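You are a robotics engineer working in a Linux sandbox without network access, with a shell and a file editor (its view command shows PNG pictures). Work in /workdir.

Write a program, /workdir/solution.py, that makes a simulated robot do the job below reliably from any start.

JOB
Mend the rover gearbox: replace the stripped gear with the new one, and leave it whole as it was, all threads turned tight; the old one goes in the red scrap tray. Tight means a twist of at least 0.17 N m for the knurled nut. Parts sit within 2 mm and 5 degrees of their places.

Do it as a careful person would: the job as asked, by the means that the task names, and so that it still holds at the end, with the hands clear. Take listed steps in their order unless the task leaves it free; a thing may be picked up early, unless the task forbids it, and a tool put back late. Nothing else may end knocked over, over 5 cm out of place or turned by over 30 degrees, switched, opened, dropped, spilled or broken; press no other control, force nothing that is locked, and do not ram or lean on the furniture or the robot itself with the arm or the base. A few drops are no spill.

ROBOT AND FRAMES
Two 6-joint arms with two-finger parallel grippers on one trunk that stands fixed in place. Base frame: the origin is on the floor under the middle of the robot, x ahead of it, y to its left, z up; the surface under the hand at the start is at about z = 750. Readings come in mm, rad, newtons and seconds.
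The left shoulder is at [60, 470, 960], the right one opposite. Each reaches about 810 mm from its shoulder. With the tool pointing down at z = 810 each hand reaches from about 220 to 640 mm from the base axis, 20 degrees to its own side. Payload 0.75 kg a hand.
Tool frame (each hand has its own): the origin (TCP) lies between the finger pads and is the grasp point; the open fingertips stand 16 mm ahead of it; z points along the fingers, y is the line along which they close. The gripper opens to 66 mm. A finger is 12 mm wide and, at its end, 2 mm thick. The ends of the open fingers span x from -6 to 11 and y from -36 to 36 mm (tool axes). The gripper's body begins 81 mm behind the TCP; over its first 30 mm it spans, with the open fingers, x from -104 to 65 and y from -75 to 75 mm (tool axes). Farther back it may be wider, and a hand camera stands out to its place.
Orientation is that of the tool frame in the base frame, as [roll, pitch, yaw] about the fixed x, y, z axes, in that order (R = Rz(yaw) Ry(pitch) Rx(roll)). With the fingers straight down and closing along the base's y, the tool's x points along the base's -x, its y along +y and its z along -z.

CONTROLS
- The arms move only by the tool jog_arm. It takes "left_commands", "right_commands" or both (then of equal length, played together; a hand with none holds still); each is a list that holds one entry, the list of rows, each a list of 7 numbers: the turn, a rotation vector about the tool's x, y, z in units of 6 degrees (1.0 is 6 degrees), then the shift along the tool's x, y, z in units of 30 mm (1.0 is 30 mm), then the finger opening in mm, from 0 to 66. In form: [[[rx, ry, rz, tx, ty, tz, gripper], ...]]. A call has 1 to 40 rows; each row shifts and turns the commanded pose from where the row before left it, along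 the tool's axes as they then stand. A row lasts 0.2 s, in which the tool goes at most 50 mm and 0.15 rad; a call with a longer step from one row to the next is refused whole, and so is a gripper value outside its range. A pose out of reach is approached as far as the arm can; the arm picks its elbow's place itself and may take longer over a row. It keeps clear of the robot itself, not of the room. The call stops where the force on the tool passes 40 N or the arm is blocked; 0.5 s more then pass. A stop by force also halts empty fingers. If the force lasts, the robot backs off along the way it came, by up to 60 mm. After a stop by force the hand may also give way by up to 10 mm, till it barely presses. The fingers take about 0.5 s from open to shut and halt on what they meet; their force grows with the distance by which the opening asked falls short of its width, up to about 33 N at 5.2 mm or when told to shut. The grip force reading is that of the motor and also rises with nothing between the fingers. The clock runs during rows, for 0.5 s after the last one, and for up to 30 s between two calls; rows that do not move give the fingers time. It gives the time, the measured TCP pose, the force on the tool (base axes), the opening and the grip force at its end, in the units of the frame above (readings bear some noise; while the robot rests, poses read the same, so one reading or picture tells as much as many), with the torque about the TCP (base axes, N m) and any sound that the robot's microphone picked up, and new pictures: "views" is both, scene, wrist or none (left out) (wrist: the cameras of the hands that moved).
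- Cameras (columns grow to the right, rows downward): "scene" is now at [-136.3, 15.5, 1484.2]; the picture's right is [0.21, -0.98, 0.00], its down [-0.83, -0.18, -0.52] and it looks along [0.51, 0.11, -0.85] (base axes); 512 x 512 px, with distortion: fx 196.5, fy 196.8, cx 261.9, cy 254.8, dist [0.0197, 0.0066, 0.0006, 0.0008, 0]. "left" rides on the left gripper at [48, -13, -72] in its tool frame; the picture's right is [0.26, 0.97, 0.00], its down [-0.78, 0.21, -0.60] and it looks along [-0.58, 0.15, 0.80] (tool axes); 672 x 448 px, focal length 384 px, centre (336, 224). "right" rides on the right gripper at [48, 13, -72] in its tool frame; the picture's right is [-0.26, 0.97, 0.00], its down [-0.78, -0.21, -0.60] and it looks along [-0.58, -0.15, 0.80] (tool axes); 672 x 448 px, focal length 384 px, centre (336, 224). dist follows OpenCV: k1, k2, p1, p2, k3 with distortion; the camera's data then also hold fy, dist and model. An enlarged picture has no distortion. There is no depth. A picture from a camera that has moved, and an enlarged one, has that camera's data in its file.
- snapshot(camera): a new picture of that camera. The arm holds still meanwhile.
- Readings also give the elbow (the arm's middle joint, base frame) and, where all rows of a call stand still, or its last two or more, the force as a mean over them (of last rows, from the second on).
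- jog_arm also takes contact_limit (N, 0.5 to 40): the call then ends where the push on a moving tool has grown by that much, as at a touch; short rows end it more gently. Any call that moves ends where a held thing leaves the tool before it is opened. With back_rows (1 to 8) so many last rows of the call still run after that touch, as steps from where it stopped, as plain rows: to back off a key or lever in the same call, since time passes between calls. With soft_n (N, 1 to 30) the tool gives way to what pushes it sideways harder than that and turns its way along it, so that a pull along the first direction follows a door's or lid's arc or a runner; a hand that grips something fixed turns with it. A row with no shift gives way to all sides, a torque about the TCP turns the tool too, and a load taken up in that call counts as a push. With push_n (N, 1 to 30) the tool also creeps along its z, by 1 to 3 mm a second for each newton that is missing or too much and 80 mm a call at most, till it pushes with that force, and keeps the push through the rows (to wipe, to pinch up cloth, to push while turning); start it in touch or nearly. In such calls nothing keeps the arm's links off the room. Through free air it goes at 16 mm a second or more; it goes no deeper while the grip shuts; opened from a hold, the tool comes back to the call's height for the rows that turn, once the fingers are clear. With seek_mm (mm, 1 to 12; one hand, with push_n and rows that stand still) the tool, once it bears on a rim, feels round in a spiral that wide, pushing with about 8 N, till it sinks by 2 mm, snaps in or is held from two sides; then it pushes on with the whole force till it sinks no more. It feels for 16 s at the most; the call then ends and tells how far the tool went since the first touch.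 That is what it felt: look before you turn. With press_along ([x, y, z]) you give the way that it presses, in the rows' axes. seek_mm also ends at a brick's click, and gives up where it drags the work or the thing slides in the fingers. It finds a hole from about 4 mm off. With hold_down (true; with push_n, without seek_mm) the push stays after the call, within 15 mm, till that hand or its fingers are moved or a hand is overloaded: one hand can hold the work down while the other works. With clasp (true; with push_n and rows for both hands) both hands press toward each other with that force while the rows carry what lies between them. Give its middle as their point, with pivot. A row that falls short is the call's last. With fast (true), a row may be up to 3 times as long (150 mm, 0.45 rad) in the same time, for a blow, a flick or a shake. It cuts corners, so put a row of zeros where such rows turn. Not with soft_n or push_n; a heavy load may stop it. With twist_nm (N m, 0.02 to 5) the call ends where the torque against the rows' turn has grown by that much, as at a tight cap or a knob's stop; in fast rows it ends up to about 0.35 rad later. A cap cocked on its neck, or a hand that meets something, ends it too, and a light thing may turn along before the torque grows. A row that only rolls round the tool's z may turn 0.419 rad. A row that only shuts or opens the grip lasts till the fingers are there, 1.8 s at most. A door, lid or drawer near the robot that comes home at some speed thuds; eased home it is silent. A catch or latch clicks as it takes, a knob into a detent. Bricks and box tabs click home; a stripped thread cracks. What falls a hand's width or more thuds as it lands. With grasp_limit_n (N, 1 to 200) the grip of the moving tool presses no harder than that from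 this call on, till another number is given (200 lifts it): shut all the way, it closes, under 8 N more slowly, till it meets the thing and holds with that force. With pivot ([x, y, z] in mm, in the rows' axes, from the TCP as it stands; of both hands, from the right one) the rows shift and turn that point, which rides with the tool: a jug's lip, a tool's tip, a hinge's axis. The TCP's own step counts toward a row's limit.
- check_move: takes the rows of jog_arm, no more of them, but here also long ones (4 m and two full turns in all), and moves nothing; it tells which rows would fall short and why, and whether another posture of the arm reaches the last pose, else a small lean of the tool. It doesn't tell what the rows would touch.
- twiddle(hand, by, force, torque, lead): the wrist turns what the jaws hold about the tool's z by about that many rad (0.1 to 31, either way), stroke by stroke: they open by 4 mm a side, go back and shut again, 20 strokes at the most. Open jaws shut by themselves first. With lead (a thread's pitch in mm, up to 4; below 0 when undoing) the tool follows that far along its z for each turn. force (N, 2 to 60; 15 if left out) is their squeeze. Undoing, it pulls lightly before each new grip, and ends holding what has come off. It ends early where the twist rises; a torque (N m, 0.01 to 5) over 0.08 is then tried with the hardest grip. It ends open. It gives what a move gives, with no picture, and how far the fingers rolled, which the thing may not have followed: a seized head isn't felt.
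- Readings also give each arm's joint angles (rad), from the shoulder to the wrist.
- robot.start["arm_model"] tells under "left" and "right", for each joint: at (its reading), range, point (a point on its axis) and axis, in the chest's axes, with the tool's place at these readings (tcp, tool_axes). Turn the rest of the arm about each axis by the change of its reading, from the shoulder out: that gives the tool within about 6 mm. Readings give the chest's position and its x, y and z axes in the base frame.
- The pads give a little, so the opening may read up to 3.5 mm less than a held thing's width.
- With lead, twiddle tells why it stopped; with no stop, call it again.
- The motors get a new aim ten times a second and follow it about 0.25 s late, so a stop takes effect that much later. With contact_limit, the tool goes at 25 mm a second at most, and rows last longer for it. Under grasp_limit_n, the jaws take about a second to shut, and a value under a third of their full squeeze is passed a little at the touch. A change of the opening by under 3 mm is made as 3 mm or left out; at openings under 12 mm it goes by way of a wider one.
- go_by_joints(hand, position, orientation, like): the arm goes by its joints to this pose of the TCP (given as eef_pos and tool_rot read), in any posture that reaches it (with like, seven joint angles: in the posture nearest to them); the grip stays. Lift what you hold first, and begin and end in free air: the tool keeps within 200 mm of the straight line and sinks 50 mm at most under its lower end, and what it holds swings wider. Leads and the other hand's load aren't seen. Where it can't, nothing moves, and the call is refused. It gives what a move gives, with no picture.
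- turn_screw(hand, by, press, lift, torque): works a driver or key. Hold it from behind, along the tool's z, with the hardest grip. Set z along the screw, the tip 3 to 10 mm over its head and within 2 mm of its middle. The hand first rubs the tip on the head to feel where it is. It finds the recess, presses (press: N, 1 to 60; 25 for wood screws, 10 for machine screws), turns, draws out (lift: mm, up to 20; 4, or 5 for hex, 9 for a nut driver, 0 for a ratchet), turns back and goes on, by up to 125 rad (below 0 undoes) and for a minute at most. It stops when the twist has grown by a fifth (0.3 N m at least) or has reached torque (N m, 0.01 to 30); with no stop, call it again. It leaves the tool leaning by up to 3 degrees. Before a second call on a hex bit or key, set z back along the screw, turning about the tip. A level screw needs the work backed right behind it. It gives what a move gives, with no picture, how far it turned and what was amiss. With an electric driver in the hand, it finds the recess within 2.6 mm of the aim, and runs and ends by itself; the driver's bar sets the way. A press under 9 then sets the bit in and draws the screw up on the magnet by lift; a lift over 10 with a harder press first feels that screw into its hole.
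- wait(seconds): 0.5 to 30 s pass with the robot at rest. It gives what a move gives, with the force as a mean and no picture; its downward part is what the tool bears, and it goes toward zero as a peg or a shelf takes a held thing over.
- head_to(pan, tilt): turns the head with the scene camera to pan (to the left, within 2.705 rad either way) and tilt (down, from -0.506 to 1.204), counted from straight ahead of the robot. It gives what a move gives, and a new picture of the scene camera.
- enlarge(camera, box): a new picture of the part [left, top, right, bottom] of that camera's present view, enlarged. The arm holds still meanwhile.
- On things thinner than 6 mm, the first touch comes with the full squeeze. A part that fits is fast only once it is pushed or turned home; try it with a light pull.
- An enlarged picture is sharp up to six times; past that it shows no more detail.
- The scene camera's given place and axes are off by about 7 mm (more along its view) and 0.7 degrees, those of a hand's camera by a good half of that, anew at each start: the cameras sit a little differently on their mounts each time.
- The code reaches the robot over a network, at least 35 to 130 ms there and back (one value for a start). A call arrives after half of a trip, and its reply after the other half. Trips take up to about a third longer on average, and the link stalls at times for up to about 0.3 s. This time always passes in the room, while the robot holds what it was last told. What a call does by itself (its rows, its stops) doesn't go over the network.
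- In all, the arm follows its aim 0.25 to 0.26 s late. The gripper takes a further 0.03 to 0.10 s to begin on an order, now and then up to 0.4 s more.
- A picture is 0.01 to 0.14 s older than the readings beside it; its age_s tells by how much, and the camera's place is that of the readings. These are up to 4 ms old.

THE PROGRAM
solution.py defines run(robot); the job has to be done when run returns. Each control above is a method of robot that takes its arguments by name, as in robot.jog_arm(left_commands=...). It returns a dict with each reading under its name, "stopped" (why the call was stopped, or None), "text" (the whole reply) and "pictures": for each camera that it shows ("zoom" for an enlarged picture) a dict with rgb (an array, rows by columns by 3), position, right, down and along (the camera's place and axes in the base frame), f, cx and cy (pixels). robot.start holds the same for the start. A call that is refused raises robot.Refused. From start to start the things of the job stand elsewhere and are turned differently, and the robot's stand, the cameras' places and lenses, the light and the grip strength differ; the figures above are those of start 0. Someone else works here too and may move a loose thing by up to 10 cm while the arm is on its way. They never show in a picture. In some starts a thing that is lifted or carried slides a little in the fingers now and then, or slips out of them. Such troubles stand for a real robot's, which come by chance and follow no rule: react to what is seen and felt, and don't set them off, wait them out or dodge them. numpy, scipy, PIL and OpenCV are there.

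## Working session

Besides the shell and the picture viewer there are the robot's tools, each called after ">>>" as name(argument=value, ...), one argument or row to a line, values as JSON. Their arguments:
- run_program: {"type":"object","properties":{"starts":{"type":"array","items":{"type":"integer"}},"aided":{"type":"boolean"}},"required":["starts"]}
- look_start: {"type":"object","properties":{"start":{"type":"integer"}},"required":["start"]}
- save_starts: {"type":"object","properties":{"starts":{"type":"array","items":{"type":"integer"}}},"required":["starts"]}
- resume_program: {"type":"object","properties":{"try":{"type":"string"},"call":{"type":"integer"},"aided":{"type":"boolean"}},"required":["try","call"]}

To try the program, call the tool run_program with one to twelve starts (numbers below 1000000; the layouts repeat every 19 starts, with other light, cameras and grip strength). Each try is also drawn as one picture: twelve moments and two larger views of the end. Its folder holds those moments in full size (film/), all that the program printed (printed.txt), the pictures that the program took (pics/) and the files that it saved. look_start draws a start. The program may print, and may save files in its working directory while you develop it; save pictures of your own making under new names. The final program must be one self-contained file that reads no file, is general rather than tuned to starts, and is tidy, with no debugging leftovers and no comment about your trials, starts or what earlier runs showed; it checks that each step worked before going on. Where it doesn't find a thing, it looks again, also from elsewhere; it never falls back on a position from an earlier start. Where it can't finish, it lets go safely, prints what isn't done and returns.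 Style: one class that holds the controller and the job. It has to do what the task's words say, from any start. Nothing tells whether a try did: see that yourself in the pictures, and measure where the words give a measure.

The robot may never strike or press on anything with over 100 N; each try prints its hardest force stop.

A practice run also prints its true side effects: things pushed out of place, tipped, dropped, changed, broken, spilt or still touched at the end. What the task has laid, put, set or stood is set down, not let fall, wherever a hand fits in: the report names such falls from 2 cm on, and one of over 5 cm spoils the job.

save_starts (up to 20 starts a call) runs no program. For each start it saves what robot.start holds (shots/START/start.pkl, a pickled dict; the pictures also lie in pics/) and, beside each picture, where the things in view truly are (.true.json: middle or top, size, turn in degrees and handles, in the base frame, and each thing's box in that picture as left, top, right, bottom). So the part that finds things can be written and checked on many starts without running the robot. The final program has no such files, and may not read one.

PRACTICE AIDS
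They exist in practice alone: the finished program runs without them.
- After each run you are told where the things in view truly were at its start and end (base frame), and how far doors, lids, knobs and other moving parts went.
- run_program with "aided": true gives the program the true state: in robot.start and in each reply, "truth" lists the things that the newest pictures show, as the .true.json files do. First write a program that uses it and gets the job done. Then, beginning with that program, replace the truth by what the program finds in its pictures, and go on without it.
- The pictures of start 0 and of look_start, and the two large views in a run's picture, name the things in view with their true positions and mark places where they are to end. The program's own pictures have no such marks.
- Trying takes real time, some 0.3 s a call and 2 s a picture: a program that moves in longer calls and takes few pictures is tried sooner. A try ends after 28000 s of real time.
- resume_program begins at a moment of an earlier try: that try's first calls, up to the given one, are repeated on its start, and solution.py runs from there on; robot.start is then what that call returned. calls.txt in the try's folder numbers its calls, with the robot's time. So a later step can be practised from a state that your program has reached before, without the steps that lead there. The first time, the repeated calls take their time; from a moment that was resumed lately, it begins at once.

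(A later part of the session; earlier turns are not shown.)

```bash
cd /workdir; cat src/e_job.py
```

```text
    # -------------------------------------------------------------------------------------- looking

    def overview(self, points):
        """An enlarged picture from the head that takes in these points."""
        pixels = project(self.head, apply(inverse(self.base @ self.head.camera), points))
        middle, half = (pixels.min(0) + pixels.max(0)) / 2, np.ptp(pixels, axis=0).max() / 2
        box = np.clip(np.r_[middle - half, middle + half], 0, 511)
        view = view_of(self.call("enlarge", camera="scene", box=[int(edge) for edge in box])["pictures"]["zoom"])
        view.camera = self.base @ view.camera
        return view

    def survey(self):
        """The table round the gearbox as the head sees it, with the empty hands out of the way."""
        for arm in self.arms:
            if not arm.held:
                self.park(arm)
        return self.overview(SURVEY_AREA)

    def look(self, arm):
        """Take a picture with a hand, and learn from it how the hand holds its part and where the hand is."""
        picture = self.call("snapshot", camera=arm.name)["pictures"][arm.name]
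        view = view_of(picture, moved_solids(inverse(arm.mount), [hull(piece) for piece in finger_corners(self.gap(arm))], 1.0))
        if arm.held:
            self.measure_hold(arm, view)
            view.screens += moved_solids(inverse(arm.mount) @ arm.held.in_hand, arm.held.shape.solids, 2.0)
        view.anchored = self.anchor(arm, view)
        view.camera = self.tool(arm) @ arm.mount
        return view

    def measure_hold(self, arm, view):
        """A held part can slide along the pads and turn about the line between them."""
        part = arm.held
        expected, pads = inverse(arm.mount) @ part.in_hand, inverse(part.in_hand) @ frame(place=(part.shape.pad, 0, PAD_Z))
        for scale in (1, 4, 4):
            doubt = spread((0.008, 0.03 * scale, 0.01), (1.5 * scale, 0.5, 1.5 * scale))
            doubt = moved_doubt(pads, doubt) + spread((0, 0, 0.06 * (part.shape is GEAR)), 0)
            starts = [expected] + [expected @ motion(twist) for twist in scatter(doubt, 10 * scale)]
            fit = best_fit(view, part.shape, expected, doubt, starts)
            if fit.share > 0.4:
                part.in_hand = arm.mount @ fit.pose
                return True
        return False

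    def fit_near(self, view, thing, place, doubt, wide=False):
        """Fit a thing near a place; the result's pose is in the gearbox's frame."""
        form, expected, starts = thing.shape, inverse(view.camera) @ place, None
        view = SimpleNamespace(**vars(view))
        view.screens = view.screens + moved_solids(inverse(view.camera), self.gearbox(thing).solids, 0.3)
        if form is GEAR:
            starts = [expected @ upright(0, 0, 0, TOOTH * k / 3) @ motion(twist) for k in (-1, 0, 1) for twist in scatter(doubt, 3) * (0, 0, 0, 1, 1, 1)]
        elif wide and form is not NUT:
            starts = search_slab(view, form, expected, doubt)
        fit = best_fit(view, form, expected, doubt, starts)
        fit.pose, fit.good = view.camera @ fit.pose, fit.share > 0.35 and fit.support > 0.15 * len(form.edges)
        return fit

    def spot(self, view, thing):
        """Look for a loose thing in a picture, first where it was, and note its pose if it shows."""
        form, fits = thing.shape, []
        turn = 0.02 if form is NUT else 0.1
        if thing.state == "loose":
            fits = [self.fit_near(view, thing, thing.pose, spread((0.008, 0.008, turn), (4, 4, 3)), True)]
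        if not any(fit.good for fit in fits):
            middle = view.camera[:2, 3] if view.camera[2, 3] < 500 else (-40, 40)
            if form is NUT or form is GEAR:
                places, doubt = bores(view, form, 0, middle, 350), spread((0.008, 0.008, turn), (2, 2, 4))
            else:
                turns = np.arange(0, form.period - 1, np.pi)
                places = [place @ upright(0, 0, 0, yaw) for place in patches(view, form, 0, middle, 400)[:3] for yaw in turns]
                doubt = spread((0.008, 0.008, 0.12), (12, 12, 6))
            others = [other.pose for other in self.things if other is not thing and other.state == "loose"]
            places = [place for place in places if all(np.linalg.norm((place - other)[:2, 3]) > 18 for other in others)]
            fits = [self.fit_near(view, thing, place, doubt, True) for place in places]
        fits = [fit for fit in fits if fit.good]
        if fits:
            pose = max(fits, key=lambda fit: fit.merit).pose
            thing.state, thing.pose = "loose", upright(*pose[:3, 3], yaw_of(pose))
        return bool(fits)

    def find(self, thing):
        """Look for a loose thing with the head, and then with the hands all round the gearbox."""
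        if self.spot(self.survey(), thing):
            return
        for x, y, yaw in ((30, 130, -1.2), (10, -130, 1.2), (-130, 120, -1.0), (-130, -150, 1.0), (-60, 260, -0.5), (-60, -230, 0.3)):
            pose = pointing_down((x, y, 215), yaw)
            for arm in sorted(self.arms, key=lambda each: -each.side * y):
                if len(arm.sights) > 1 and not any(each.held for each in self.arms if each is not arm) and self.within_lean(arm, pose, 0.4):
                    self.make_way(arm)
                    self.travel(arm, pose)
                    if self.spot(self.look(arm), thing):
                        return
                    break
        raise RuntimeError(f"the {thing.name} was not found")

    # ------------------------------------------------------------------------------------- planning

    def obstacles(self, part, place):
        """What a hand has to keep clear of when it holds a part at a place off the gearbox."""
        top = 114 if any(nut.state == "seated" for nut in self.nuts) else 112 if self.cover.state == "seated" else 107
        leaflet = np.array([[-0.98, 0, 0.2, 0.98 * max(104, place[0, 3] + 70)]])
        solids = [HOUSING.solids[0], block(28, 84, 0, top), leaflet] + moved_solids(self.base, [PLATFORM])
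        for thing in self.things:
            if thing.state == "loose" and thing is not part:
                solids += moved_solids(thing.pose, TRAY_WALLS if thing is self.tray else thing.shape.solids)
        return solids

    def stance(self, arm, part, place, in_hand, room=4.0):
        """The best tool pose that has the part at this place, or None if there is none with so much room."""
        form, bearing = part.shape, self.toward(arm, place[:3, 3])
        poses = [place @ upright(0, 0, 0, yaw) @ inverse(in_hand) for yaw in np.arange(0, 6.2, form.period)]
        seated = place[2, 3] > 40
        outward = 3 * np.array([np.cos(bearing), np.sin(bearing), 0]) + UP * (form.entry + 6 if seated else 12)
        hand, solids, best = hand_points(self.opening(form)), self.obstacles(part, place), None
        for pose in sorted(poses, key=lambda each: abs(wrapped(yaw_of(each) - bearing))):
            if self.joints_for(arm, shifted(pose, outward)) is not None:
                clearance = np.inf if seated else distance_to(apply(pose, hand), solids).min()
                if clearance > room:
                    best, room = pose, clearance + 1
                if clearance > 14:
                    break
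        return best

    def opening(self, form):
        return min(OPEN, form.width + 20)

    def plan(self, part, goal=None):
        """The arm and the most upright hold with which a part can be taken, and then put at the goal."""
        places = [part.pose] + ([] if goal is None else [goal])
        for lean in np.arange(0, 0.56, 0.025):
            for arm in self.arms:
                for turn in (-np.pi / 2 * arm.side, np.pi / 2 * arm.side) if part is self.cover else (0,):
                    in_hand = holding(part.shape, lean, turn)
                    if len(arm.sights) > 1 and all(self.stance(arm, part, place, in_hand) is not None for place in places):
                        return arm, in_hand
        return None, None

    def free_spot(self, view, arm, part, in_hand, keep_clear=()):
        """The nearest place of bare table where the hand can set a part down."""
        room, places = elbow_room(view, (-40, 50), 340, 4.0)
        for pose, form in [(thing.pose, thing.shape) for thing in self.things if thing.state == "loose" and thing is not part] + list(keep_clear):
            room = np.minimum(room, distance_to(places.reshape(-1, 3), moved_solids(pose, form.solids)).reshape(room.shape) - 10)
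        if part is self.cover:
            room = cv2.erode(room, np.ones((1, 35)), borderValue=0) - 4
        places, room = places[::3, ::3].reshape(-1, 3), room[::3, ::3].ravel()
        cost = np.hypot(places[:, 0] + 90, places[:, 1] - 150 * arm.side) + 15 * np.maximum(0, 52 - room)
        for k in np.argsort(cost):
            if room[k] > 32 and places[k, 0] < 60:
                place = upright(*places[k])
                if self.stance(arm, part, place, in_hand, 10) is not None:
                    return place
        raise RuntimeError(f"there is no room on the table for the {part.name}")

    # ------------------------------------------------------------------------------------- handling

    def refresh(self, view, part):
        """Measure the pose of a part that is about to be taken."""
        if part.state == "loose":
            seen = self.spot(view, part)
        else:
            fit = self.fit_near(view, part, part.pose, spread((0.005, 0.005, 0.1 if part.shape is GEAR else 0.005), 1.0))
            seen = fit.good
            if seen:
                part.pose = upright(*fit.pose[:3, 3], yaw_of(fit.pose))
        if not seen:
            part.state = "lost"
            raise LookupError(f"the {part.name} is not where it was")

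    def reach_for(self, arm, part, in_hand):
        """Bring the open fingers round a part, looking again on the way."""
        self.make_way(arm)
        arm.grip = self.opening(part.shape)
        for height in (45, 10, 0):
            before, grasp = part.pose, self.stance(arm, part, part.pose, in_hand, 2)
            if grasp is None:
                raise LookupError(f"the {part.name} cannot be taken as planned")
            if height > 10:
                self.travel(arm, shifted(grasp, UP * height))
            else:
                self.approach(arm, shifted(grasp, UP * height), 0.5 + 0.2 * height)
            if height:
                self.refresh(self.look(arm), part)
            if np.linalg.norm((part.pose - before)[:2, 3]) > 14:
                raise LookupError(f"the {part.name} has been moved")
        return grasp

    def take(self, arm, part, in_hand):
        grasp = self.reach_for(arm, part, in_hand)
        self.jog(arm, self.grip_rows(arm, 0))
        if abs(self.gap(arm) - part.shape.width + 1) > 4:
            self.jog(arm, self.grip_rows(arm, self.opening(part.shape)))
            self.move(arm, shifted(grasp, UP * 50))
            raise LookupError(f"the fingers missed the {part.name}")
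        rise = part.shape.entry + 20 if part.state == "seated" else 30
        arm.held, part.in_hand, part.state = part, inverse(self.tool(arm)) @ part.pose, "held"
        part.in_hand[1, 3] -= apply(part.in_hand, (0, 0, part.shape.grip))[1]
        self.move(arm, shifted(grasp, UP * (rise - 6)), shifted(grasp, UP * rise), step=7)
        self.look(arm)

    def let_go(self, arm, state):
        """Ease off the push, open the fingers and rise clear of the part."""
        part, tool = arm.held, self.tool(arm)
        pose = tool @ part.in_hand
        arm.held, part.state, part.pose = None, state, upright(*pose[:3, 3], yaw_of(pose))
        self.jog(arm, self.rows_to(arm, self.joints(arm)) + self.grip_rows(arm, self.opening(part.shape), 3))
        self.move(arm, shifted(tool, UP * 45), step=15)

    def set_down(self, arm, place):
        part = arm.held
        pose = self.stance(arm, part, place, part.in_hand, 0)
        if pose is None:
            raise RuntimeError(f"the {part.name} cannot be set down")
        self.travel(arm, shifted(pose, UP * 40))
        self.look(arm)
        pose = self.stance(arm, part, place, part.in_hand, 0)
        self.approach(arm, shifted(pose, UP * 10), 3)
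        self.lower(arm, pose, 12)
        self.let_go(arm, "loose")
        self.refresh(self.look(arm), part)

    def put_in(self, arm):
        """Lower the held cover or gear over its pins until it sits."""
        part = arm.held
        for turn in (0, 1, -1, 1.5, 0, 1, -1):
            seat = part.seat @ upright(0, 0, 0, turn * TOOTH / 3 * (part is not self.cover))
            pose = self.line_up(arm, seat)
            if self.lower(arm, pose) < 1.8:
                self.let_go(arm, "seated")
                return
            self.move(arm, shifted(pose, UP * (part.shape.entry + 25)), step=7)
        raise RuntimeError(f"the {part.name} does not go in")

    def line_up(self, arm, seat):
        """Bring the held part just above its pins, and return the tool pose that would seat it."""
        part = arm.held
        for height in (25, 5, 4):
            pose = self.stance(arm, part, seat, part.in_hand)
            if pose is None:
                raise LookupError(f"the {part.name} has turned in the fingers")
            above = shifted(pose, UP * (part.shape.entry + height))
            self.travel(arm, above) if height > 5 else self.approach(arm, above, 0.4 if height < 5 else 1.5)
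            if height > 4:
                self.look(arm)
        return pose

    def unscrew(self, arm, nut):
        """Undo a nut in strokes of nearly a turn, and end with it in the hand."""
        in_hand = holding(NUT, 0)
        nut.state, nut.pose = "turning", nut.pose
        for attempt in range(6):
            self.reach_over_nut(arm, nut)
            strokes = int((NUT_FREE - 0.45 - (nut.pose[2, 3] - NUT_Z)) / STROKE_LEAD)
            for _ in range(max(strokes, 1)):
                self.jog(arm, self.grip_rows(arm, 35, 1) + self.roll_rows(arm, STROKE))
                self.jog(arm, self.grip_rows(arm, 0) + self.roll_rows(arm, -STROKE))
            if strokes > 0:
                nut.pose = shifted(nut.pose, UP * strokes * STROKE_LEAD)
            else:
                tool = self.tool(arm)
                arm.held, nut.in_hand = nut, inverse(tool) @ upright(0, 0, STROKE_LEAD) @ nut.pose
                self.move(arm, shifted(tool, UP * 18), step=6)
                if self.tool(arm)[2, 3] - tool[2, 3] > 4:
                    nut.state = "held"
                    self.move(arm, shifted(tool, UP * 35))
                    self.jog(arm, self.roll_rows(arm, 0))
                    self.look(arm)
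                    return
                self.move(arm, tool)
                arm.held = None
            self.jog(arm, self.grip_rows(arm, 40, 1) + self.roll_rows(arm, 0))
        raise RuntimeError(f"the {nut.name} does not come off")

    def reach_over_nut(self, arm, nut):
        """Centre the open fingers on a nut that is on its stud."""
        self.make_way(arm)
        arm.grip = 40.0
        for height in (35, 6, 0):
            place = nut.pose[:3, 3] + UP * (height + max(0, 2 - (nut.pose[2, 3] - NUT_Z)))
            pose = upright(*place, self.toward(arm, place)) @ inverse(holding(NUT, 0))
            if height > 6:
                if np.linalg.norm((self.tool(arm) - pose)[:2, 3]) < 10:
                    continue
                self.travel(arm, pose)
            else:
                self.approach(arm, pose, 0.5 + 0.2 * height)
            if height:
                self.refresh(self.look(arm), nut)

    def nut_arm(self, nut):
        """The arm that stands most upright over a nut's stud."""
        def lean(arm):
            pose = upright(*nut.seat[:3, 3], self.toward(arm, nut.seat[:3, 3])) @ upright(0, 0, 8) @ inverse(holding(NUT, 0))
            if len(arm.sights) < 2 or not self.within_lean(arm, pose, 0.3):
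                return np.inf
            return round(tilt_of(arm.base @ forward(arm.chain, self.true_joints(arm, self.reaching(arm, pose)))[0]), 3)
        return min(self.arms, key=lean)
```

```bash
cd /workdir; cat dev/hook.py dev/e3.py
```

```text
# ======== development hooks ========
import pickle, os, time, traceback
np.set_printoptions(suppress=True, linewidth=200)
def log(*a):
    with open('log.txt', 'a') as f: print(*a, file=f)
_best_fit = best_fit
FITS = []
def best_fit(view, part, expected, doubt, *a, **k):
    f = _best_fit(view, part, expected, doubt, *a, **k); FITS.append((f, f.pose, expected, doubt)); del FITS[:-20]
    return f
def r1(x, n=1): return np.round(x, n).tolist()
class Dev(GearboxRepair):
    ncall = 0
    def call(self, control, **a):
        self.ncall += 1
        r = GearboxRepair.call(self, control, **a)
        with open('trace.txt', 'a') as f:
            f.write(f"--- {self.ncall} {control} " + str({k: (len(v[0]) if 'commands' in k else v) for k, v in a.items()}) + '\n' + r['text'] + '\n')
        if r.get('stopped'): log(self.ncall, control, 'STOPPED', r['stopped'])
        if any('out of reach' in k for k in r): log(self.ncall, 'OUT OF REACH')
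        if r.get('pictures'):
            st = {k: v for k, v in self.__dict__.items() if k not in ('robot', 'head')}
            pickle.dump(dict(reply=r, state=st), open(f'v{self.ncall:04d}.pkl', 'wb'))
        return r
    def jog(self, arm, rows, **o):
        try: return GearboxRepair.jog(self, arm, rows, **o)
        finally:
            if arm.sights: self.say(arm, f'  jog{len(rows)}')
    def anchor(self, arm, view):
        t = self.tool(arm)[:3, 3]; ok = GearboxRepair.anchor(self, arm, view); fit, pose, exp, doubt = FITS[-1]
        d = twist_of(inverse(pose) @ exp)
        log(self.ncall, ' sight', arm.name[0], 'OK' if ok else '--', round(fit.support), round(fit.share, 2), r1(np.degrees(d[:3]), 2), r1(apply(motion(d), t) - t), 'maha', round(float(d @ np.linalg.solve(doubt, d)), 1))
        return ok
    def measure_hold(self, arm, view):
        p = arm.held; b = p.in_hand; ok = GearboxRepair.measure_hold(self, arm, view); fit = FITS[-1][0]; g = (0, 0, p.shape.grip)
        log(self.ncall, ' hold', p.name, 'OK' if ok else 'FAILED', round(fit.support), round(fit.share, 2), 'grip point', r1(apply(p.in_hand, g), 2), 'moved', r1(apply(p.in_hand, g) - apply(b, g), 2), 'tilt', r1(np.degrees(p.in_hand[:2, 2])), 'turned', r1(np.degrees(rotation_vector(p.in_hand @ inverse(b)))))
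        self.truth(p)
        return ok
    def fit_near(self, view, thing, place, doubt, wide=False):
        f = GearboxRepair.fit_near(self, view, thing, place, doubt, wide)
        log(self.ncall, ' fit', thing.name, 'OK' if f.good else '--', round(f.support), round(f.share, 2), r1(f.pose[:3, 3]), 'yaw', r1(np.degrees(yaw_of(f.pose))), 'tilt', r1(np.degrees(f.pose[:2, 2])), 'from', r1(place[:3, 3]))
        if f.good: self.truth(thing)
        return f
    def say(self, arm, tag=''):
        t = self.tool(arm); n = arm.name; g = arm.base @ forward(arm.chain, self.true_joints(arm, arm.goal))[0]
        log(self.ncall, tag, n[0], r1(t[:3, 3]), 'miss', r1(t[:3, 3] - g[:3, 3]), r1(np.degrees(rotation_vector(t @ inverse(g)))), 'tilt', r1(np.degrees(t[:2, 2])), 'yaw', round(np.degrees(yaw_of(t)), 1), 'gap', self.gap(arm), 'F', self.now[n + '_ft_force'], self.now[n + '_wrist_torque'][2], 'lag', r1(arm.lag), 't', self.now['t'])
    def check(self, tag):
        log('CHECK', tag, 'call', self.ncall, 't', self.now['t']); print('CHECK', tag, self.ncall)
        pickle.dump({k: v for k, v in self.__dict__.items() if k not in ('robot',)}, open(f'ck_{tag}.pkl', 'wb'))
    def load(self, path):
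        self.__dict__.update(pickle.load(open('/workdir/runs/' + path, 'rb')))
        for t in self.things: t.shape = dict(nut=NUT, cover=COVER, gear=GEAR, tray=TRAY)[t.name.split()[-1]]
    def truth(self, thing):
        T = self.now.get('truth') or []; T = T['things'] if isinstance(T, dict) else T
        name = {'old gear': 'stripped gear', 'cover': 'gearbox cover'}.get(thing.name, 'knurled nut' if thing.shape is NUT else thing.name)
        c = np.round(inverse(self.base)[:2, 3] / 50 - (.4, .9)) * 50 + (20, 45)
        o = [(r1(np.array(t['centre']) - (*c, 750 + thing.shape.height / 2)), t.get('yaw'), t.get('tilt')) for t in T if t['name'] == name]
        if o: log('      truth', o)
def traced(name):
    inner = getattr(GearboxRepair, name)
    def f(self, *a, **k):
        log('##', self.ncall, name, [getattr(x, 'name', None) or (r1(x[:3, 3]) if getattr(x, 'shape', 0) == (4, 4) else '') for x in a]); t = time.process_time()
        try: r = inner(self, *a, **k)
        except Exception as e: log('## raised', name, repr(e)); raise
        if name == 'plan': log('##   ->', r[0] and (r[0].name, r1(np.degrees(tilt_of(r[1])))), round(time.process_time() - t, 1), 's')
        if name in ('free_spot',): log('##   ->', r1(r[:3, 3]), round(time.process_time() - t, 1), 's')
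        if name in ('lower', 'approach'): log('##   ->', name, r)
        return r
    setattr(Dev, name, f)
for _n in 'take set_down put_in unscrew screw_on tighten find plan free_spot lower approach let_go get_bearings'.split():
    if hasattr(GearboxRepair, _n): traced(_n)
def screw_on(j, arm):
    nut = arm.held; log('## screw_on', nut.name)
    def aim():
        pose = nut.seat @ inverse(nut.in_hand)
        pose = nut.seat @ upright(0, 0, 6.2, j.toward(arm, nut.seat[:3, 3]) + 2.8 - yaw_of(pose)) @ inverse(nut.in_hand)
        got = arm.base @ forward(arm.chain, j.true_joints(arm, j.reaching(arm, shifted(pose, UP * 6))))[0]
        return shifted(got, nut.seat[:3, 3] + UP * 6.2 - (got @ nut.in_hand)[:3, 3])
    j.travel(arm, shifted(aim(), UP * 25)); j.look(arm)
    j.approach(arm, shifted(aim(), UP * 6), 1.5); j.look(arm)
    pose = aim(); j.approach(arm, shifted(pose, UP * 5), .4)
    j.check('over_' + nut.name[0])
    j.lower(arm, pose, 3); j.look(arm); log('   nut at', r1((j.tool(arm) @ nut.in_hand)[:3, 3], 2))
    for roll in (-1.5, 0, 1.5, STROKE): j.jog(arm, j.roll_rows(arm, roll))
    j.look(arm); log('   nut at', r1((j.tool(arm) @ nut.in_hand)[:3, 3], 2))
    p = j.tool(arm) @ nut.in_hand; nut.pose = upright(*p[:3, 3]); arm.held = None; nut.state = 'turning'
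    j.check('started_' + nut.name[0])
    for k in range(10):
        j.jog(arm, j.grip_rows(arm, 35, 1) + j.roll_rows(arm, 0))
        f = j.fit_near(j.look(arm), nut, nut.pose, spread(.02, 1.5))
        if not f.good: raise RuntimeError('nut gone')
        nut.pose = upright(*f.pose[:3, 3])
        j.jog(arm, j.roll_rows(arm, -STROKE))
        if f.pose[2, 3] > NUT_Z + 1.6 and k < 4:
            j.jog(arm, j.grip_rows(arm, 22.5) + j.roll_rows(arm, STROKE)); nut.pose = shifted(nut.pose, -UP * .9)
            continue
        j.jog(arm, j.grip_rows(arm, 0), grasp_limit_n=8); j.jog(arm, j.grip_rows(arm, 0, 3))
        for roll in np.linspace(-STROKE, STROKE, 9)[1:]:
            j.jog(arm, j.roll_rows(arm, roll))
            if j.twist(arm) > .11: break
        if j.twist(arm) > .11: break
        nut.pose = shifted(nut.pose, -UP * .9)
    j.look(arm); j.truth(nut)
    j.jog(arm, j.grip_rows(arm, 35, 1) + j.roll_rows(arm, -1), grasp_limit_n=200); j.jog(arm, j.grip_rows(arm, 0)); j.check('snug_' + nut.name[0])
    for k in range(30):
        j.jog(arm, j.roll_rows(arm, -1 + .02 * (k + 1)))
        if j.twist(arm) > .3: break
    j.look(arm); j.truth(nut)
    j.jog(arm, j.grip_rows(arm, 40, 2)); j.move(arm, shifted(j.tool(arm), UP * 40)); nut.state = 'seated'
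def again(j, part, step):
    for k in range(4):
        try:
            if part.state == 'lost': j.find(part)
            return step()
        except LookupError as e:
            log('RETRY', e)
            if any(a.held for a in j.arms): raise
    raise RuntimeError('too many')
def run(robot):
    j = Dev(robot); L, R = j.arms
    try:
        for a in j.arms: j.measure_mount(a)
        for a in j.arms: j.park(a)
        j.find_gearbox()
        for a in j.arms[::-1]: j.get_bearings(a)
        j.find(j.tray); j.find(j.new_gear); j.check('found')
        for nut in j.nuts:
            a = j.nut_arm(nut); v = j.survey()
            ca, ch = j.plan(j.cover); keep = [(j.free_spot(v, ca, j.cover, ch) @ upright(0, 0), COVER)]
            spot = j.free_spot(v, a, nut, holding(NUT, 0), keep)
            j.unscrew(a, nut); j.set_down(a, spot); j.check('off_' + nut.name[0])
        v = j.survey(); a, h = j.plan(j.cover); spot = j.free_spot(v, a, j.cover, h)
        j.take(a, j.cover, h); j.set_down(a, spot); j.check('open')
        j.find(j.tray); goal = shifted(j.tray.pose, UP * TRAY_FLOOR)
        a, h = j.plan(j.old_gear, goal); j.take(a, j.old_gear, h)
        j.new_gear.seat = upright(0, AXLE_Y, GEAR_Z, yaw_of(j.old_gear.pose))
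        j.set_down(a, goal); j.check('scrapped')
        for p, yaw in (((-10, 60, 160), -1.4), ((-50, 0, 150), -.3), ((-10, 5, 140), -.8)): j.travel(L, pointing_down(p, yaw)) if L.parked is False and a is L else (j.make_way(L), j.travel(L, pointing_down(p, yaw))); j.look(L)
        def step():
            a, h = j.plan(j.new_gear, j.new_gear.seat); j.take(a, j.new_gear, h); j.check('gear_held'); j.put_in(a); j.refresh(j.look(a), j.new_gear)
        again(j, j.new_gear, step); j.check('gear')
        def step():
            a, h = j.plan(j.cover, j.cover.seat); j.take(a, j.cover, h); j.check('cover_held'); j.put_in(a); j.refresh(j.look(a), j.cover)
        again(j, j.cover, step); j.check('closed')
        for nut in j.nuts:
            a = j.nut_arm(nut)
            again(j, nut, lambda: j.take(a, nut, holding(NUT, 0))); j.check('held_' + nut.name[0]); screw_on(j, a); j.check('on_' + nut.name[0])
        j.survey()
    except Exception: log(traceback.format_exc()); print(traceback.format_exc()[-300:])
```

```bash
cd /workdir; cat src/c_vision.py; ls runs | tail -20; cat dev/lib.py dev/vm.py dev/tr.py
```

```text
# ----------------------------------------------------------------------------------------- vision


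def view_of(picture, screens=()):
    """A picture made ready for measuring; screens are solids, in the camera's frame, that block the view."""
    rgb = picture["rgb"].astype(np.float32)
    white = np.percentile(rgb[::4, ::4].reshape(-1, 3), 90, axis=0)
    return SimpleNamespace(
        rgb=picture["rgb"], colour=cv2.GaussianBlur(rgb / white, (0, 0), 0.7), screens=list(screens),
        tone=cv2.GaussianBlur(np.sqrt(rgb + 6) * 16, (0, 0), 0.7), f=picture["f"],
        centre=np.array([picture["cx"], picture["cy"]]) - 0.5, size=np.array(rgb.shape[1::-1]),
        camera=from_axes([picture["right"], picture["down"], picture["along"]], picture["position"]))


def project(view, points):
    return points[..., :2] / np.maximum(points[..., 2:], 1) * view.f + view.centre


def sample(image, pixels, border=cv2.BORDER_REPLICATE):
    return cv2.remap(image, pixels.astype(np.float32), None, cv2.INTER_LINEAR, borderMode=border)


def in_sight(view, pose, points, solids=()):
    """Which points of a shape with this pose in the camera's frame can be seen."""
    seen = apply(pose, points)
    pixels = project(view, seen)
    inside = (seen[:, 2] > 20) & (pixels > 4).all(1) & (pixels < view.size - 5).all(1)
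    return inside & ~hidden(points, inverse(pose)[:3, 3], solids) & ~hidden(seen, np.zeros(3), view.screens)


def edge_pixels(view, pose, edges):
    """Where the edge points show, and the outward normals there."""
    pixels = project(view, apply(pose, edges[:, :3]))
    way = project(view, apply(pose, edges[:, :3] + 0.1 * edges[:, 3:6])) - pixels
    return pixels, way[:, ::-1] * (-1, 1) / (np.linalg.norm(way, axis=1, keepdims=True) + 1e-12)


def edge_candidates(view, pixels, normals, cues, reach):
    """The offsets and strengths of the four best steps in colour along each normal."""
    steps = np.arange(-reach - 1, reach + 1.01, 0.5)
    across = pixels[:, None] + steps[:, None] * normals[:, None]
    profile = sum(sample(view.tone, across + k * normals[:, None, ::-1] * (1, -1)) for k in (-1.5, 0, 1.5)) / 3
    slope = (profile[:, 4:] - profile[:, :-4]) / 2
    slope = np.where(cues.any(1)[:, None], np.einsum("ntc,nc->nt", slope, cues), np.linalg.norm(slope, axis=2))
    before, at, after = slope[:, :-2], slope[:, 1:-1], slope[:, 2:]
    strength = np.where((at > before) & (at >= after) & (at > 2), at, 0)
    offset = steps[3:-3] + 0.25 * (before - after) / np.minimum(before - 2 * at + after, -1e-6)
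    best = np.argsort(-strength, 1)[:, :4]
    strength = np.take_along_axis(strength, best, 1)
    return np.take_along_axis(offset, best, 1) * (strength > 0), strength


def fit_edges(view, part, start, expected, doubt, reaches=(8, 5, 3, 2)):
    """Refine a shape's pose in the camera's frame; doubt is the covariance of the expected pose."""
    pose, stiffness = start, np.linalg.inv(doubt)
    for reach in reaches:
        edges = part.edges[in_sight(view, pose, part.edges[:, :3], part.solids)]
        if len(edges) < 8:
            return SimpleNamespace(pose=expected, support=0.0, share=0.0, merit=-np.inf, information=0 * doubt)
        points, rows = edges[:, :3], np.arange(len(edges))
        pixels, normals = edge_pixels(view, pose, edges)
        offsets, strengths = edge_candidates(view, pixels, normals, edges[:, 6:], reach)
        for width in reach * np.array([0.6, 0.45, 0.3, 0.3]):
            seen = apply(pose, points)
            misses = offsets - ((project(view, seen) - pixels) * normals).sum(1)[:, None]
            weights = np.minimum(strengths / 10, 1) / (1 + (misses / width) ** 2) ** 2
            best = weights.argmax(1)
            misses, weights = misses[rows, best], weights[rows, best]
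            pull = np.c_[normals, -(normals * seen[:, :2]).sum(1) / seen[:, 2]] * view.f / seen[:, 2:] @ pose[:3, :3]
            slopes = np.c_[np.cross(points, pull), pull]
            information = slopes.T @ (slopes * weights[:, None])
            strayed = twist_of(inverse(expected) @ pose)
            pose = pose @ motion(np.linalg.solve(information + stiffness, slopes.T @ (weights * misses) - stiffness @ strayed))
    return SimpleNamespace(pose=pose, support=weights.sum(), share=weights.mean(), information=information,
                           merit=weights.sum() - strayed @ stiffness @ strayed / 2)


def scatter(doubt, count):
    return np.random.default_rng(count).multivariate_normal(np.zeros(6), doubt, count, method="eigh")


def best_fit(view, part, expected, doubt, starts=None, reaches=(8, 5, 3, 2)):
    """The best of several fits, begun at the given poses or else at poses round the expected one."""
    if starts is None:
        starts = [expected] + [expected @ motion(twist) for twist in scatter(doubt, 7)]
    return max((fit_edges(view, part, start, expected, doubt, reaches) for start in starts), key=lambda fit: fit.merit)


def search_region(view, image, probes, votes, expected, doubt, keep=5):
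    """Poses at which the probes with a positive vote lie on the image's bright parts, and the others off them."""
    twists, lower = scatter(doubt, 3000) * 1.2, np.linalg.inv(doubt)
    for blur, narrowing in ((6, 0.35), (4, 0.2), (2, 0.1), (1, 0.05), (1, 0)):
        turned = probes @ Rotation.from_rotvec(twists[:, :3]).as_matrix().transpose(0, 2, 1) + twists[:, None, 3:]
        values = sample(cv2.GaussianBlur(image, (0, 0), blur), project(view, apply(expected, turned)), cv2.BORDER_CONSTANT)
        scores = values @ votes / np.abs(votes).sum() - 0.001 * ((twists @ lower) * twists).sum(1)
        best = twists[np.argsort(-scores)[:40]]
        twists = np.vstack([best, np.repeat(best, 40, 0) + scatter(doubt, 1600) * narrowing])
    return [expected @ motion(twist) for twist in best[::40 // keep]]


def colouring(view, form):
    """From -1 to 1, how far each pixel has the green of the cover or the red of the tray."""
    red, green, blue = view.colour.transpose(2, 0, 1)
    own, other, least = (green, red, 0.12) if form is COVER else (red, green, 0.3)
    return np.clip(((own - np.maximum(other, blue)) / (own + 0.1) - least) * 15, -1, 1)


def find_fingers(view, gap, mount, doubt):
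    """Fit the fingers' outline, whose place in the picture tells how the camera sits on the hand."""
    edges, expected = finger_edges(gap), inverse(mount)
    pixels, normals = edge_pixels(view, expected, edges)
    rim = np.c_[normals * 1.2, 0 * normals[:, 0]] @ mount[:3, :3].T
    dark = np.clip((0.42 - view.colour.max(2)) * 12, -1, 1)
    probes, votes = np.vstack([edges[:, :3] - rim, edges[:, :3] + rim]), np.repeat([1.0, -1.0], len(edges))
    starts = search_region(view, dark, probes, votes, expected, doubt)
    return best_fit(view, shape([edges], []), expected, doubt, starts)


def search_slab(view, form, expected, doubt, others=()):
    """Likely poses of the cover or the tray, from its colour; other solids may stand on it."""
    (x, y), z = form.half, form.height
    top = np.array([(a, b, z) for a in np.linspace(3 - x, x - 3, int(x / 5)) for b in np.linspace(3 - y, y - 3, int(y / 4.5))])
    probes = np.vstack([top] + [rectangle(x + margin, y + margin, z, 9)[:, :3] for margin in (4, 14)])
    eye = inverse(expected)[:3, 3]
    coloured = hidden(probes + (probes - eye) * 0.5, eye, form.solids) & ~hidden(probes, eye, others)
    return search_region(view, colouring(view, form) * ~screened(view), probes, np.where(coloured, 1.0, -1.0), expected, doubt)


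def screened(view):
    """The pixels that the view's screens cover."""
    columns, rows = np.meshgrid(np.arange(4, view.size[0], 8), np.arange(4, view.size[1], 8))
    rays = np.c_[(np.c_[columns.ravel(), rows.ravel()] - view.centre) / view.f, np.ones(rows.size)] * 500
    covered = hidden(rays, np.zeros(3), view.screens).reshape(rows.shape).astype(np.uint8)
    return cv2.resize(covered, tuple(view.size), interpolation=cv2.INTER_NEAREST) > 0


def plan_view(view, image, height, middle, half, step):
    """The image as it would look from above if all in it lay at this height, and each cell's place."""
    ticks = np.arange(-half, half + step / 2, step)
    places = np.dstack([*np.meshgrid(middle[0] + ticks, middle[1] + ticks, indexing="ij"), np.full((len(ticks),) * 2, height)])
    return sample(image, project(view, apply(inverse(view.camera), places)), cv2.BORDER_CONSTANT), places


def patches(view, form, level, middle, half):
    """Rough poses of the patches that have the colour and about the size of the cover or the tray, best first."""
    plan, places = plan_view(view, colouring(view, form), level + form.height * 0.7, middle, half, 2.0)
    solid = cv2.morphologyEx((plan > 0).astype(np.uint8), cv2.MORPH_OPEN, np.ones((4, 4)))
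    found = []
    for outline in cv2.findContours(solid, cv2.RETR_EXTERNAL, cv2.CHAIN_APPROX_SIMPLE)[0]:
        (x, y), sides, angle = cv2.minAreaRect(places[outline[:, 0, 1], outline[:, 0, 0], :2].astype(np.float32))
        for turn in (0, 1):
            misfit = np.abs(np.log((np.roll(sides, turn) + 1) / 2.1 / form.half)).sum()
            if misfit < 0.9:
                found.append((misfit, upright(x, y, level, np.radians(angle) + turn * np.pi / 2)))
    return [pose for _, pose in sorted(found, key=lambda entry: entry[0])]


def bores(view, form, level, middle, half, count=10):
    """Rough poses of an upright nut or gear: the places that look most like a dark bore in a light face."""
    plan, places = plan_view(view, view.colour.min(2) * ~screened(view), level + form.height, middle, half, 1.0)
    plan = cv2.GaussianBlur(plan, (0, 0), 0.9)
    ring = np.zeros((13, 13), np.uint8)
    cv2.circle(ring, (6, 6), 6, 1)
    contrast = cv2.erode(plan, ring) - cv2.blur(plan, (3, 3))
    peaks = np.argwhere((contrast == cv2.dilate(contrast, np.ones((9, 9)))) & (contrast > 0.06))
    peaks = peaks[np.argsort(-contrast[tuple(peaks.T)])[:count]]
    return [upright(*places[row, column, :2], level) for row, column in peaks]


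def elbow_room(view, middle, half, step):
    """For places on the table, how far it is to the nearest spot that is not bare table."""
    grey = view.colour.mean(2)
    marked = np.abs(cv2.GaussianBlur(grey, (0, 0), 0.6) - cv2.GaussianBlur(grey, (0, 0), 3)) > 0.035
    bare = ~marked & (view.colour.min(2) > 0.6) & (np.ptp(view.colour, axis=2) < 0.12)
    plan, places = plan_view(view, bare.astype(np.float32), 0, middle, half, step)
    return cv2.distanceTransform(np.pad((plan > 0.9).astype(np.uint8), 1), cv2.DIST_L2, 5)[1:-1, 1:-1] * step, places
009_start27
009_start28
010_start29
010_start30
010_start31
010_start32
010_start33
010_start34
010_start35
010_start36
010_start37
011_start3
012_start17
012_start2
012_start3
012_start7
013_start17
013_start2
013_start3
013_start7
import sys,glob,pickle,time
sys.path[:0]=['/workdir','/workdir/dev']
open('/workdir/dev/_all.py','w').write(''.join(open(f).read() for f in sorted(glob.glob('/workdir/src/[a-z]_*.py'))));exec(compile(open('/workdir/dev/_all.py').read(),'/workdir/dev/_all.py','exec'))
from mont import mont
np.set_printoptions(suppress=True,linewidth=200)
def draw(view,pose,part,scale=1,im=None,col=(0,0,255)):
    if im is None: im=cv2.resize(view.rgb[:,:,::-1].copy(),None,fx=scale,fy=scale,interpolation=cv2.INTER_CUBIC)
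    ok=in_sight(view,pose,part.edges[:,:3],part.solids)
    for u in project(view,apply(pose,part.edges[ok,:3])): cv2.circle(im,tuple((((u+.5)*scale-.5)*16).round().astype(int)),12,col,-1,cv2.LINE_AA,4)
    return im
def load(run,n):
    d=pickle.load(open(f'/workdir/runs/{run}/v{n:04d}.pkl','rb'));j=GearboxRepair.__new__(GearboxRepair);j.__dict__.update(d['state']);j.note=lambda *a:None
    name,pic=list(d['reply']['pictures'].items())[-1];j.robot=SimpleNamespace(snapshot=lambda **k:d['reply'],enlarge=lambda **k:d['reply'])
    return j,({a.name:a for a in j.arms}.get(name)),pic
import sys,pickle,cv2
sys.path[:0]=['/workdir']
from mont import mont
ims=[];lab=[]
for a in sys.argv[3:]:
    if not a.isdigit(): run=a;continue
    r=pickle.load(open(f'/workdir/runs/{run}/v{int(a):04d}.pkl','rb'))['reply'];ims.append(list(r['pictures'].values())[-1]['rgb'][:,:,::-1].copy());lab.append(run[4:]+' '+a)
mont(ims,'/workdir/pics/m.png',int(sys.argv[1]),float(sys.argv[2]),lab)
import sys,re
t=open(sys.argv[1]+'/trace.txt').read().split('--- ')[1:];h=sys.argv[2];a,b=int(sys.argv[3]),int(sys.argv[4])
for c in t:
    n=int(c.split()[0])
    if a<=n<=b:
        d=dict(l.split(': ',1) for l in c.split('\n')[1:] if ': ' in l)
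        if h+'_eef_pos' in d:
            q=eval(d[h+'_joint angles']);del q[2]
            extra={k:v for k,v in d.items() if not k.startswith(('left_','right_','chest','head','t')) and 'joints allow' not in k}
            print(n,d['t'],d[h+'_eef_pos'],[round(x*1000) for x in q],d[h+'_ft_force'],d[h+'_wrist_torque'][1:-1].split(',')[2],d[h+'_finger_gap'],extra or '')
        else: print(c.split('\n')[0])
```

```bash
cd /workdir; sed -n '/## .* unscrew/,$p' runs/013_start3/log.txt | cut -c1-210 | head -90
```

```text
## 18 unscrew ['left', 'left nut']
19   jog10 l [0.9, 73.6, 157.2] miss [0.9, 1.6, 2.5] [-0.2, -0.1, 0.6] tilt [0.1, -0.2] yaw -38.7 gap 40.0 F [-1.1, 0.7, -0.1] 0.06 lag [0.0, 0.0, 0.0] t 28.9
20  sight l OK 99 0.52 [0.08, 0.08, 0.06] [1.0, 1.2, 0.2] maha 1.1
20  fit left nut OK 42 0.83 [-0.1, 71.7, 99.5] yaw 0.0 tilt [-0.0, -0.0] from [0.0, 72.0, 99.2]
      truth [([0.0, 72.0, 99.0], -90.0, 0), ([0.0, -72.0, 99.0], -90.0, 0)]
## 20 approach ['left', [-0.1, 71.7, 125.7], '']
21   jog5 l [0.7, 68.9, 131.4] miss [0.9, -2.8, 5.7] [-0.6, -0.5, -0.2] tilt [0.5, -0.6] yaw -39.4 gap 40.0 F [0.3, -0.3, 2.1] 0.07 lag [0.0, 0.0, 0.0] t 30.8
22   jog5 l [0.2, 70.3, 126.6] miss [0.3, -1.4, 0.9] [-0.4, -0.4, -0.3] tilt [0.4, -0.4] yaw -39.5 gap 40.0 F [-0.1, 0.0, 0.8] 0.0 lag [-0.8, 2.9, -5.7] t 32.3
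##   -> approach True
23  sight l OK 88 0.56 [-0.08, 0.03, 0.09] [0.7, 0.5, -0.1] maha 0.6
23  fit left nut OK 38 0.76 [-0.1, 71.8, 99.2] yaw 0.0 tilt [-0.0, -0.0] from [-0.1, 71.7, 99.5]
      truth [([0.0, 72.0, 99.0], -90.0, 0), ([0.0, -72.0, 99.0], -90.0, 0)]
## 23 approach ['left', [-0.1, 71.8, 119.7], '']
24   jog5 l [0.2, 71.2, 118.9] miss [0.2, -0.6, -0.8] [-0.5, -0.6, -0.3] tilt [0.6, -0.5] yaw -39.5 gap 40.0 F [1.0, -0.3, 1.5] 0.03 lag [-0.8, 2.9, -6.6] t 34.2
25   jog5 l [-0.2, 72.0, 119.5] miss [-0.1, 0.2, -0.2] [0.2, 0.1, -0.2] tilt [-0.1, 0.2] yaw -39.3 gap 40.0 F [0.5, -0.6, 0.7] 0.0 lag [-1.0, 3.5, -5.8] t 35.8
##   -> approach True
26   jog9 l [-0.4, 72.0, 117.6] miss [-0.2, 1.4, -2.9] [0.4, 0.3, 1.0] tilt [-0.2, 0.3] yaw 150.3 gap 34.9 F [-0.8, 0.3, 0.5] 0.03 lag [-1.0, 3.5, -5.6] t 38.3
27   jog17 l [-0.6, 73.3, 117.6] miss [-0.2, 1.0, -1.4] [0.1, 0.5, -0.4] tilt [-0.6, 0.2] yaw 127.0 gap 23.8 F [-2.3, 1.8, 5.0] -0.06 lag [-1.0, 3.5, -5.6] t 42.5
28   jog16 l [-0.4, 72.5, 117.0] miss [-0.1, 1.8, -3.4] [0.3, 0.4, 0.9] tilt [-0.3, 0.2] yaw 150.2 gap 34.8 F [0.3, -0.2, 1.0] 0.04 lag [-1.0, 3.5, -5.6] t 46.4
29   jog17 l [-0.4, 73.5, 116.7] miss [0.0, 1.2, -2.3] [0.2, 0.4, -0.7] tilt [-0.6, 0.3] yaw 126.8 gap 23.6 F [-2.1, 0.8, 2.8] -0.07 lag [-1.0, 3.5, -5.6] t 50.6
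30   jog16 l [0.5, 72.5, 117.6] miss [0.7, 1.8, -2.9] [0.3, 0.2, 1.2] tilt [-0.1, 0.2] yaw 150.4 gap 34.6 F [-0.8, -0.2, 0.7] 0.08 lag [-1.0, 3.5, -5.6] t 54.3
31   jog17 l [-1.0, 72.8, 116.7] miss [-0.5, 0.5, -2.3] [0.2, 0.4, -0.6] tilt [-0.6, 0.3] yaw 126.8 gap 23.2 F [-0.2, -1.0, 2.3] -0.07 lag [-1.0, 3.5, -5.6] t 58.5
32   jog16 l [0.2, 72.7, 117.6] miss [0.4, 2.1, -2.9] [0.4, 0.3, 0.8] tilt [-0.2, 0.3] yaw 150.0 gap 35.2 F [-1.1, -0.9, 0.4] 0.07 lag [-1.0, 3.5, -5.6] t 62.2
33   jog17 l [-0.6, 73.7, 116.1] miss [-0.2, 1.4, -2.9] [0.2, 0.4, -0.7] tilt [-0.6, 0.3] yaw 126.8 gap 23.6 F [-0.4, 0.0, 6.1] -0.06 lag [-1.0, 3.5, -5.6] t 66.3
34   jog16 l [-0.0, 72.9, 117.0] miss [0.2, 2.3, -3.4] [0.4, 0.3, 0.9] tilt [-0.2, 0.3] yaw 150.2 gap 35.5 F [-1.6, 2.0, 0.8] 0.03 lag [-1.0, 3.5, -5.6] t 70.3
35   jog17 l [-0.4, 73.5, 116.7] miss [0.0, 1.2, -2.3] [0.2, 0.4, -0.4] tilt [-0.6, 0.3] yaw 127.0 gap 23.8 F [-1.7, -0.2, 5.1] -0.05 lag [-1.0, 3.5, -5.6] t 74.4
36   jog16 l [-0.4, 72.5, 117.0] miss [-0.1, 1.8, -3.4] [0.3, 0.4, 0.9] tilt [-0.3, 0.2] yaw 150.2 gap 34.8 F [0.3, 1.0, 0.5] 0.07 lag [-1.0, 3.5, -5.6] t 78.4
37   jog17 l [-0.9, 73.9, 116.1] miss [-0.5, 1.7, -2.9] [0.2, 0.5, -0.5] tilt [-0.7, 0.4] yaw 126.9 gap 23.6 F [-2.4, 0.3, 6.7] -0.03 lag [-1.0, 3.5, -5.6] t 82.5
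38   jog9 l [-0.2, 73.6, 116.3] miss [-0.1, 1.8, -3.4] [0.3, 0.4, 1.1] tilt [-0.4, 0.2] yaw -40.5 gap 39.6 F [0.5, -0.2, 0.5] 0.02 lag [-1.0, 3.5, -5.6] t 85.1
## 38 approach ['left', [-0.1, 71.8, 129.4], '']
39   jog5 l [0.1, 73.4, 129.4] miss [0.2, 1.7, 0.0] [0.1, 0.2, -0.1] tilt [-0.2, 0.1] yaw -39.3 gap 39.6 F [0.2, 0.1, 1.6] -0.06 lag [-1.0, 3.5, -5.6] t 86.6
##   -> approach True
40  sight l OK 89 0.56 [-0.15, -0.09, -0.04] [0.3, -0.9, 0.7] maha 1.0
40  fit left nut OK 41 0.82 [-0.0, 72.6, 104.4] yaw 0.0 tilt [0.0, -0.0] from [-0.1, 71.8, 104.9]
      truth [([0.0, 72.0, 105.0], 133.0, 0), ([0.0, -72.0, 99.0], -90.0, 0)]
## 40 approach ['left', [-0.0, 72.6, 122.9], '']
41   jog5 l [0.2, 72.6, 123.0] miss [0.2, -0.0, 0.2] [-0.1, 0.1, -0.0] tilt [-0.1, -0.1] yaw -39.1 gap 39.6 F [0.0, -0.3, 1.0] -0.02 lag [-1.0, 3.5, -5.7] t 88.4
##   -> approach True
42   jog9 l [0.1, 72.1, 121.1] miss [0.3, 0.6, -2.5] [0.1, 0.1, 0.8] tilt [-0.1, 0.0] yaw 150.1 gap 34.6 F [0.4, -1.1, 0.8] 0.08 lag [-1.0, 3.5, -5.8] t 90.9
43   jog17 l [-0.9, 73.0, 120.2] miss [-0.5, -0.2, -1.9] [0.1, 0.2, -0.8] tilt [-0.4, 0.3] yaw 126.7 gap 23.2 F [-1.1, -0.6, 1.1] -0.06 lag [-1.0, 3.5, -5.8] t 95.1
44   jog3 l [-5.5, 76.8, 122.6] miss [-4.6, 3.8, -15.6] [1.3, 1.5, 0.3] tilt [-2.0, 1.6] yaw 127.0 gap 23.2 F [0.9, 0.1, -1.6] 0.04 lag [-1.0, 3.5, -5.8] t 96.2
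45   jog1 l [-0.3, 72.5, 121.0] miss [0.6, -0.5, 0.8] [-0.1, -0.1, 0.3] tilt [-0.3, 0.2] yaw 127.0 gap 23.2 F [1.0, -0.2, 0.8] 0.05 lag [-1.0, 3.5, -5.8] t 97.0
46   jog9 l [-1.5, 73.9, 118.1] miss [-1.0, 1.5, -2.9] [0.3, 0.5, 0.7] tilt [-0.7, 0.4] yaw -40.8 gap 40.4 F [-0.8, 1.2, 0.8] 0.04 lag [-1.0, 3.5, -5.8] t 99.5
## 46 approach ['left', [-0.0, 72.6, 128.9], '']
47   jog5 l [0.3, 73.0, 127.8] miss [0.3, 0.5, -1.0] [0.1, 0.2, -0.2] tilt [-0.2, 0.1] yaw -39.3 gap 40.4 F [0.4, -0.9, 1.5] 0.0 lag [-1.0, 3.5, -5.8] t 101.1
##   -> approach True
48  sight l OK 85 0.55 [-0.06, 0.03, -0.05] [-0.2, -0.3, 0.3] maha 0.4
48  fit left nut OK 40 0.8 [0.3, 72.2, 104.9] yaw 0.0 tilt [0.0, -0.0] from [-0.0, 72.6, 104.4]
      truth [([0.0, 72.0, 105.0], 110.0, 0), ([0.0, -72.0, 99.0], -90.0, 0)]
## 48 approach ['left', [0.3, 72.2, 123.4], '']
49   jog5 l [0.5, 72.2, 123.8] miss [0.1, 0.0, 0.5] [0.2, 0.1, -0.2] tilt [-0.1, 0.2] yaw -39.2 gap 40.4 F [0.0, 0.2, 1.8] -0.04 lag [-1.0, 3.5, -4.8] t 102.9
##   -> approach True
50   jog9 l [-1.4, 72.5, 120.6] miss [-1.6, 1.4, -3.5] [0.4, 0.3, 0.8] tilt [-0.3, 0.3] yaw 150.1 gap 35.2 F [-0.4, 0.4, 0.6] 0.09 lag [-1.0, 3.5, -5.3] t 105.3
51 jog_arm STOPPED stopped in row 14 (left hand): the held thing left the tool; the commanded pose is now the measured one
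51   jog17 l [-16.6, 59.7, 120.7] miss [0.0, 0.0, 0.0] [0.0, 0.0, 0.0] tilt [-1.6, -0.2] yaw 51.3 gap 0.0 F [1.0, -0.9, -0.5] 0.06 lag [-1.0, 3.5, -5.3] t 109.2
52   jog3 l [-22.2, 64.5, 124.4] miss [-5.6, 4.9, -14.3] [1.3, 1.5, -0.2] tilt [-3.1, 1.0] yaw 51.1 gap 0.0 F [0.8, -1.2, -2.3] 0.02 lag [-1.0, 3.5, -5.3] t 110.3
## raised unscrew LookupError('the left nut slipped from the fingers')
Traceback (most recent call last):
  File "solution.py", line 1214, in run
    j.unscrew(a, nut); j.set_down(a, spot); j.check('off_' + nut.name[0])
    ~~~~~~~~~^^^^^^^^
  File "solution.py", line 1146, in f
    try: r = inner(self, *a, **k)
             ~~~~~^^^^^^^^^^^^^^^
  File "solution.py", line 1046, in unscrew
    self.move(arm, shifted(tool, UP * 18), step=6)
    ~~~~~~~~~^^^^^^^^^^^^^^^^^^^^^^^^^^^^^^^^^^^^^
  File "solution.py", line 617, in move
    return self.jog(arm, [row for pose in poses for row in self.rows_to(arm, self.reaching(arm, pose), step)])
           ~~~~~~~~^^^^^^^^^^^^^^^^^^^^^^^^^^^^^^^^^^^^^^^^^^^^^^^^^^^^^^^^^^^^^^^^^^^^^^^^^^^^^^^^^^^^^^^^^^^
  File "solution.py", line 1109, in jog
    try: return GearboxRepair.jog(self, arm, rows, **o)
                ~~~~~~~~~~~~~~~~~^^^^^^^^^^^^^^^^^^^^^^
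  File "solution.py", line 608, in jog
    self.lose(arm)
    ~~~~~~~~~^^^^^
  File "solution.py", line 614, in lose
    raise LookupError(f"the {part.name} slipped from the fingers")
LookupError: the left nut slipped from the fingers
```

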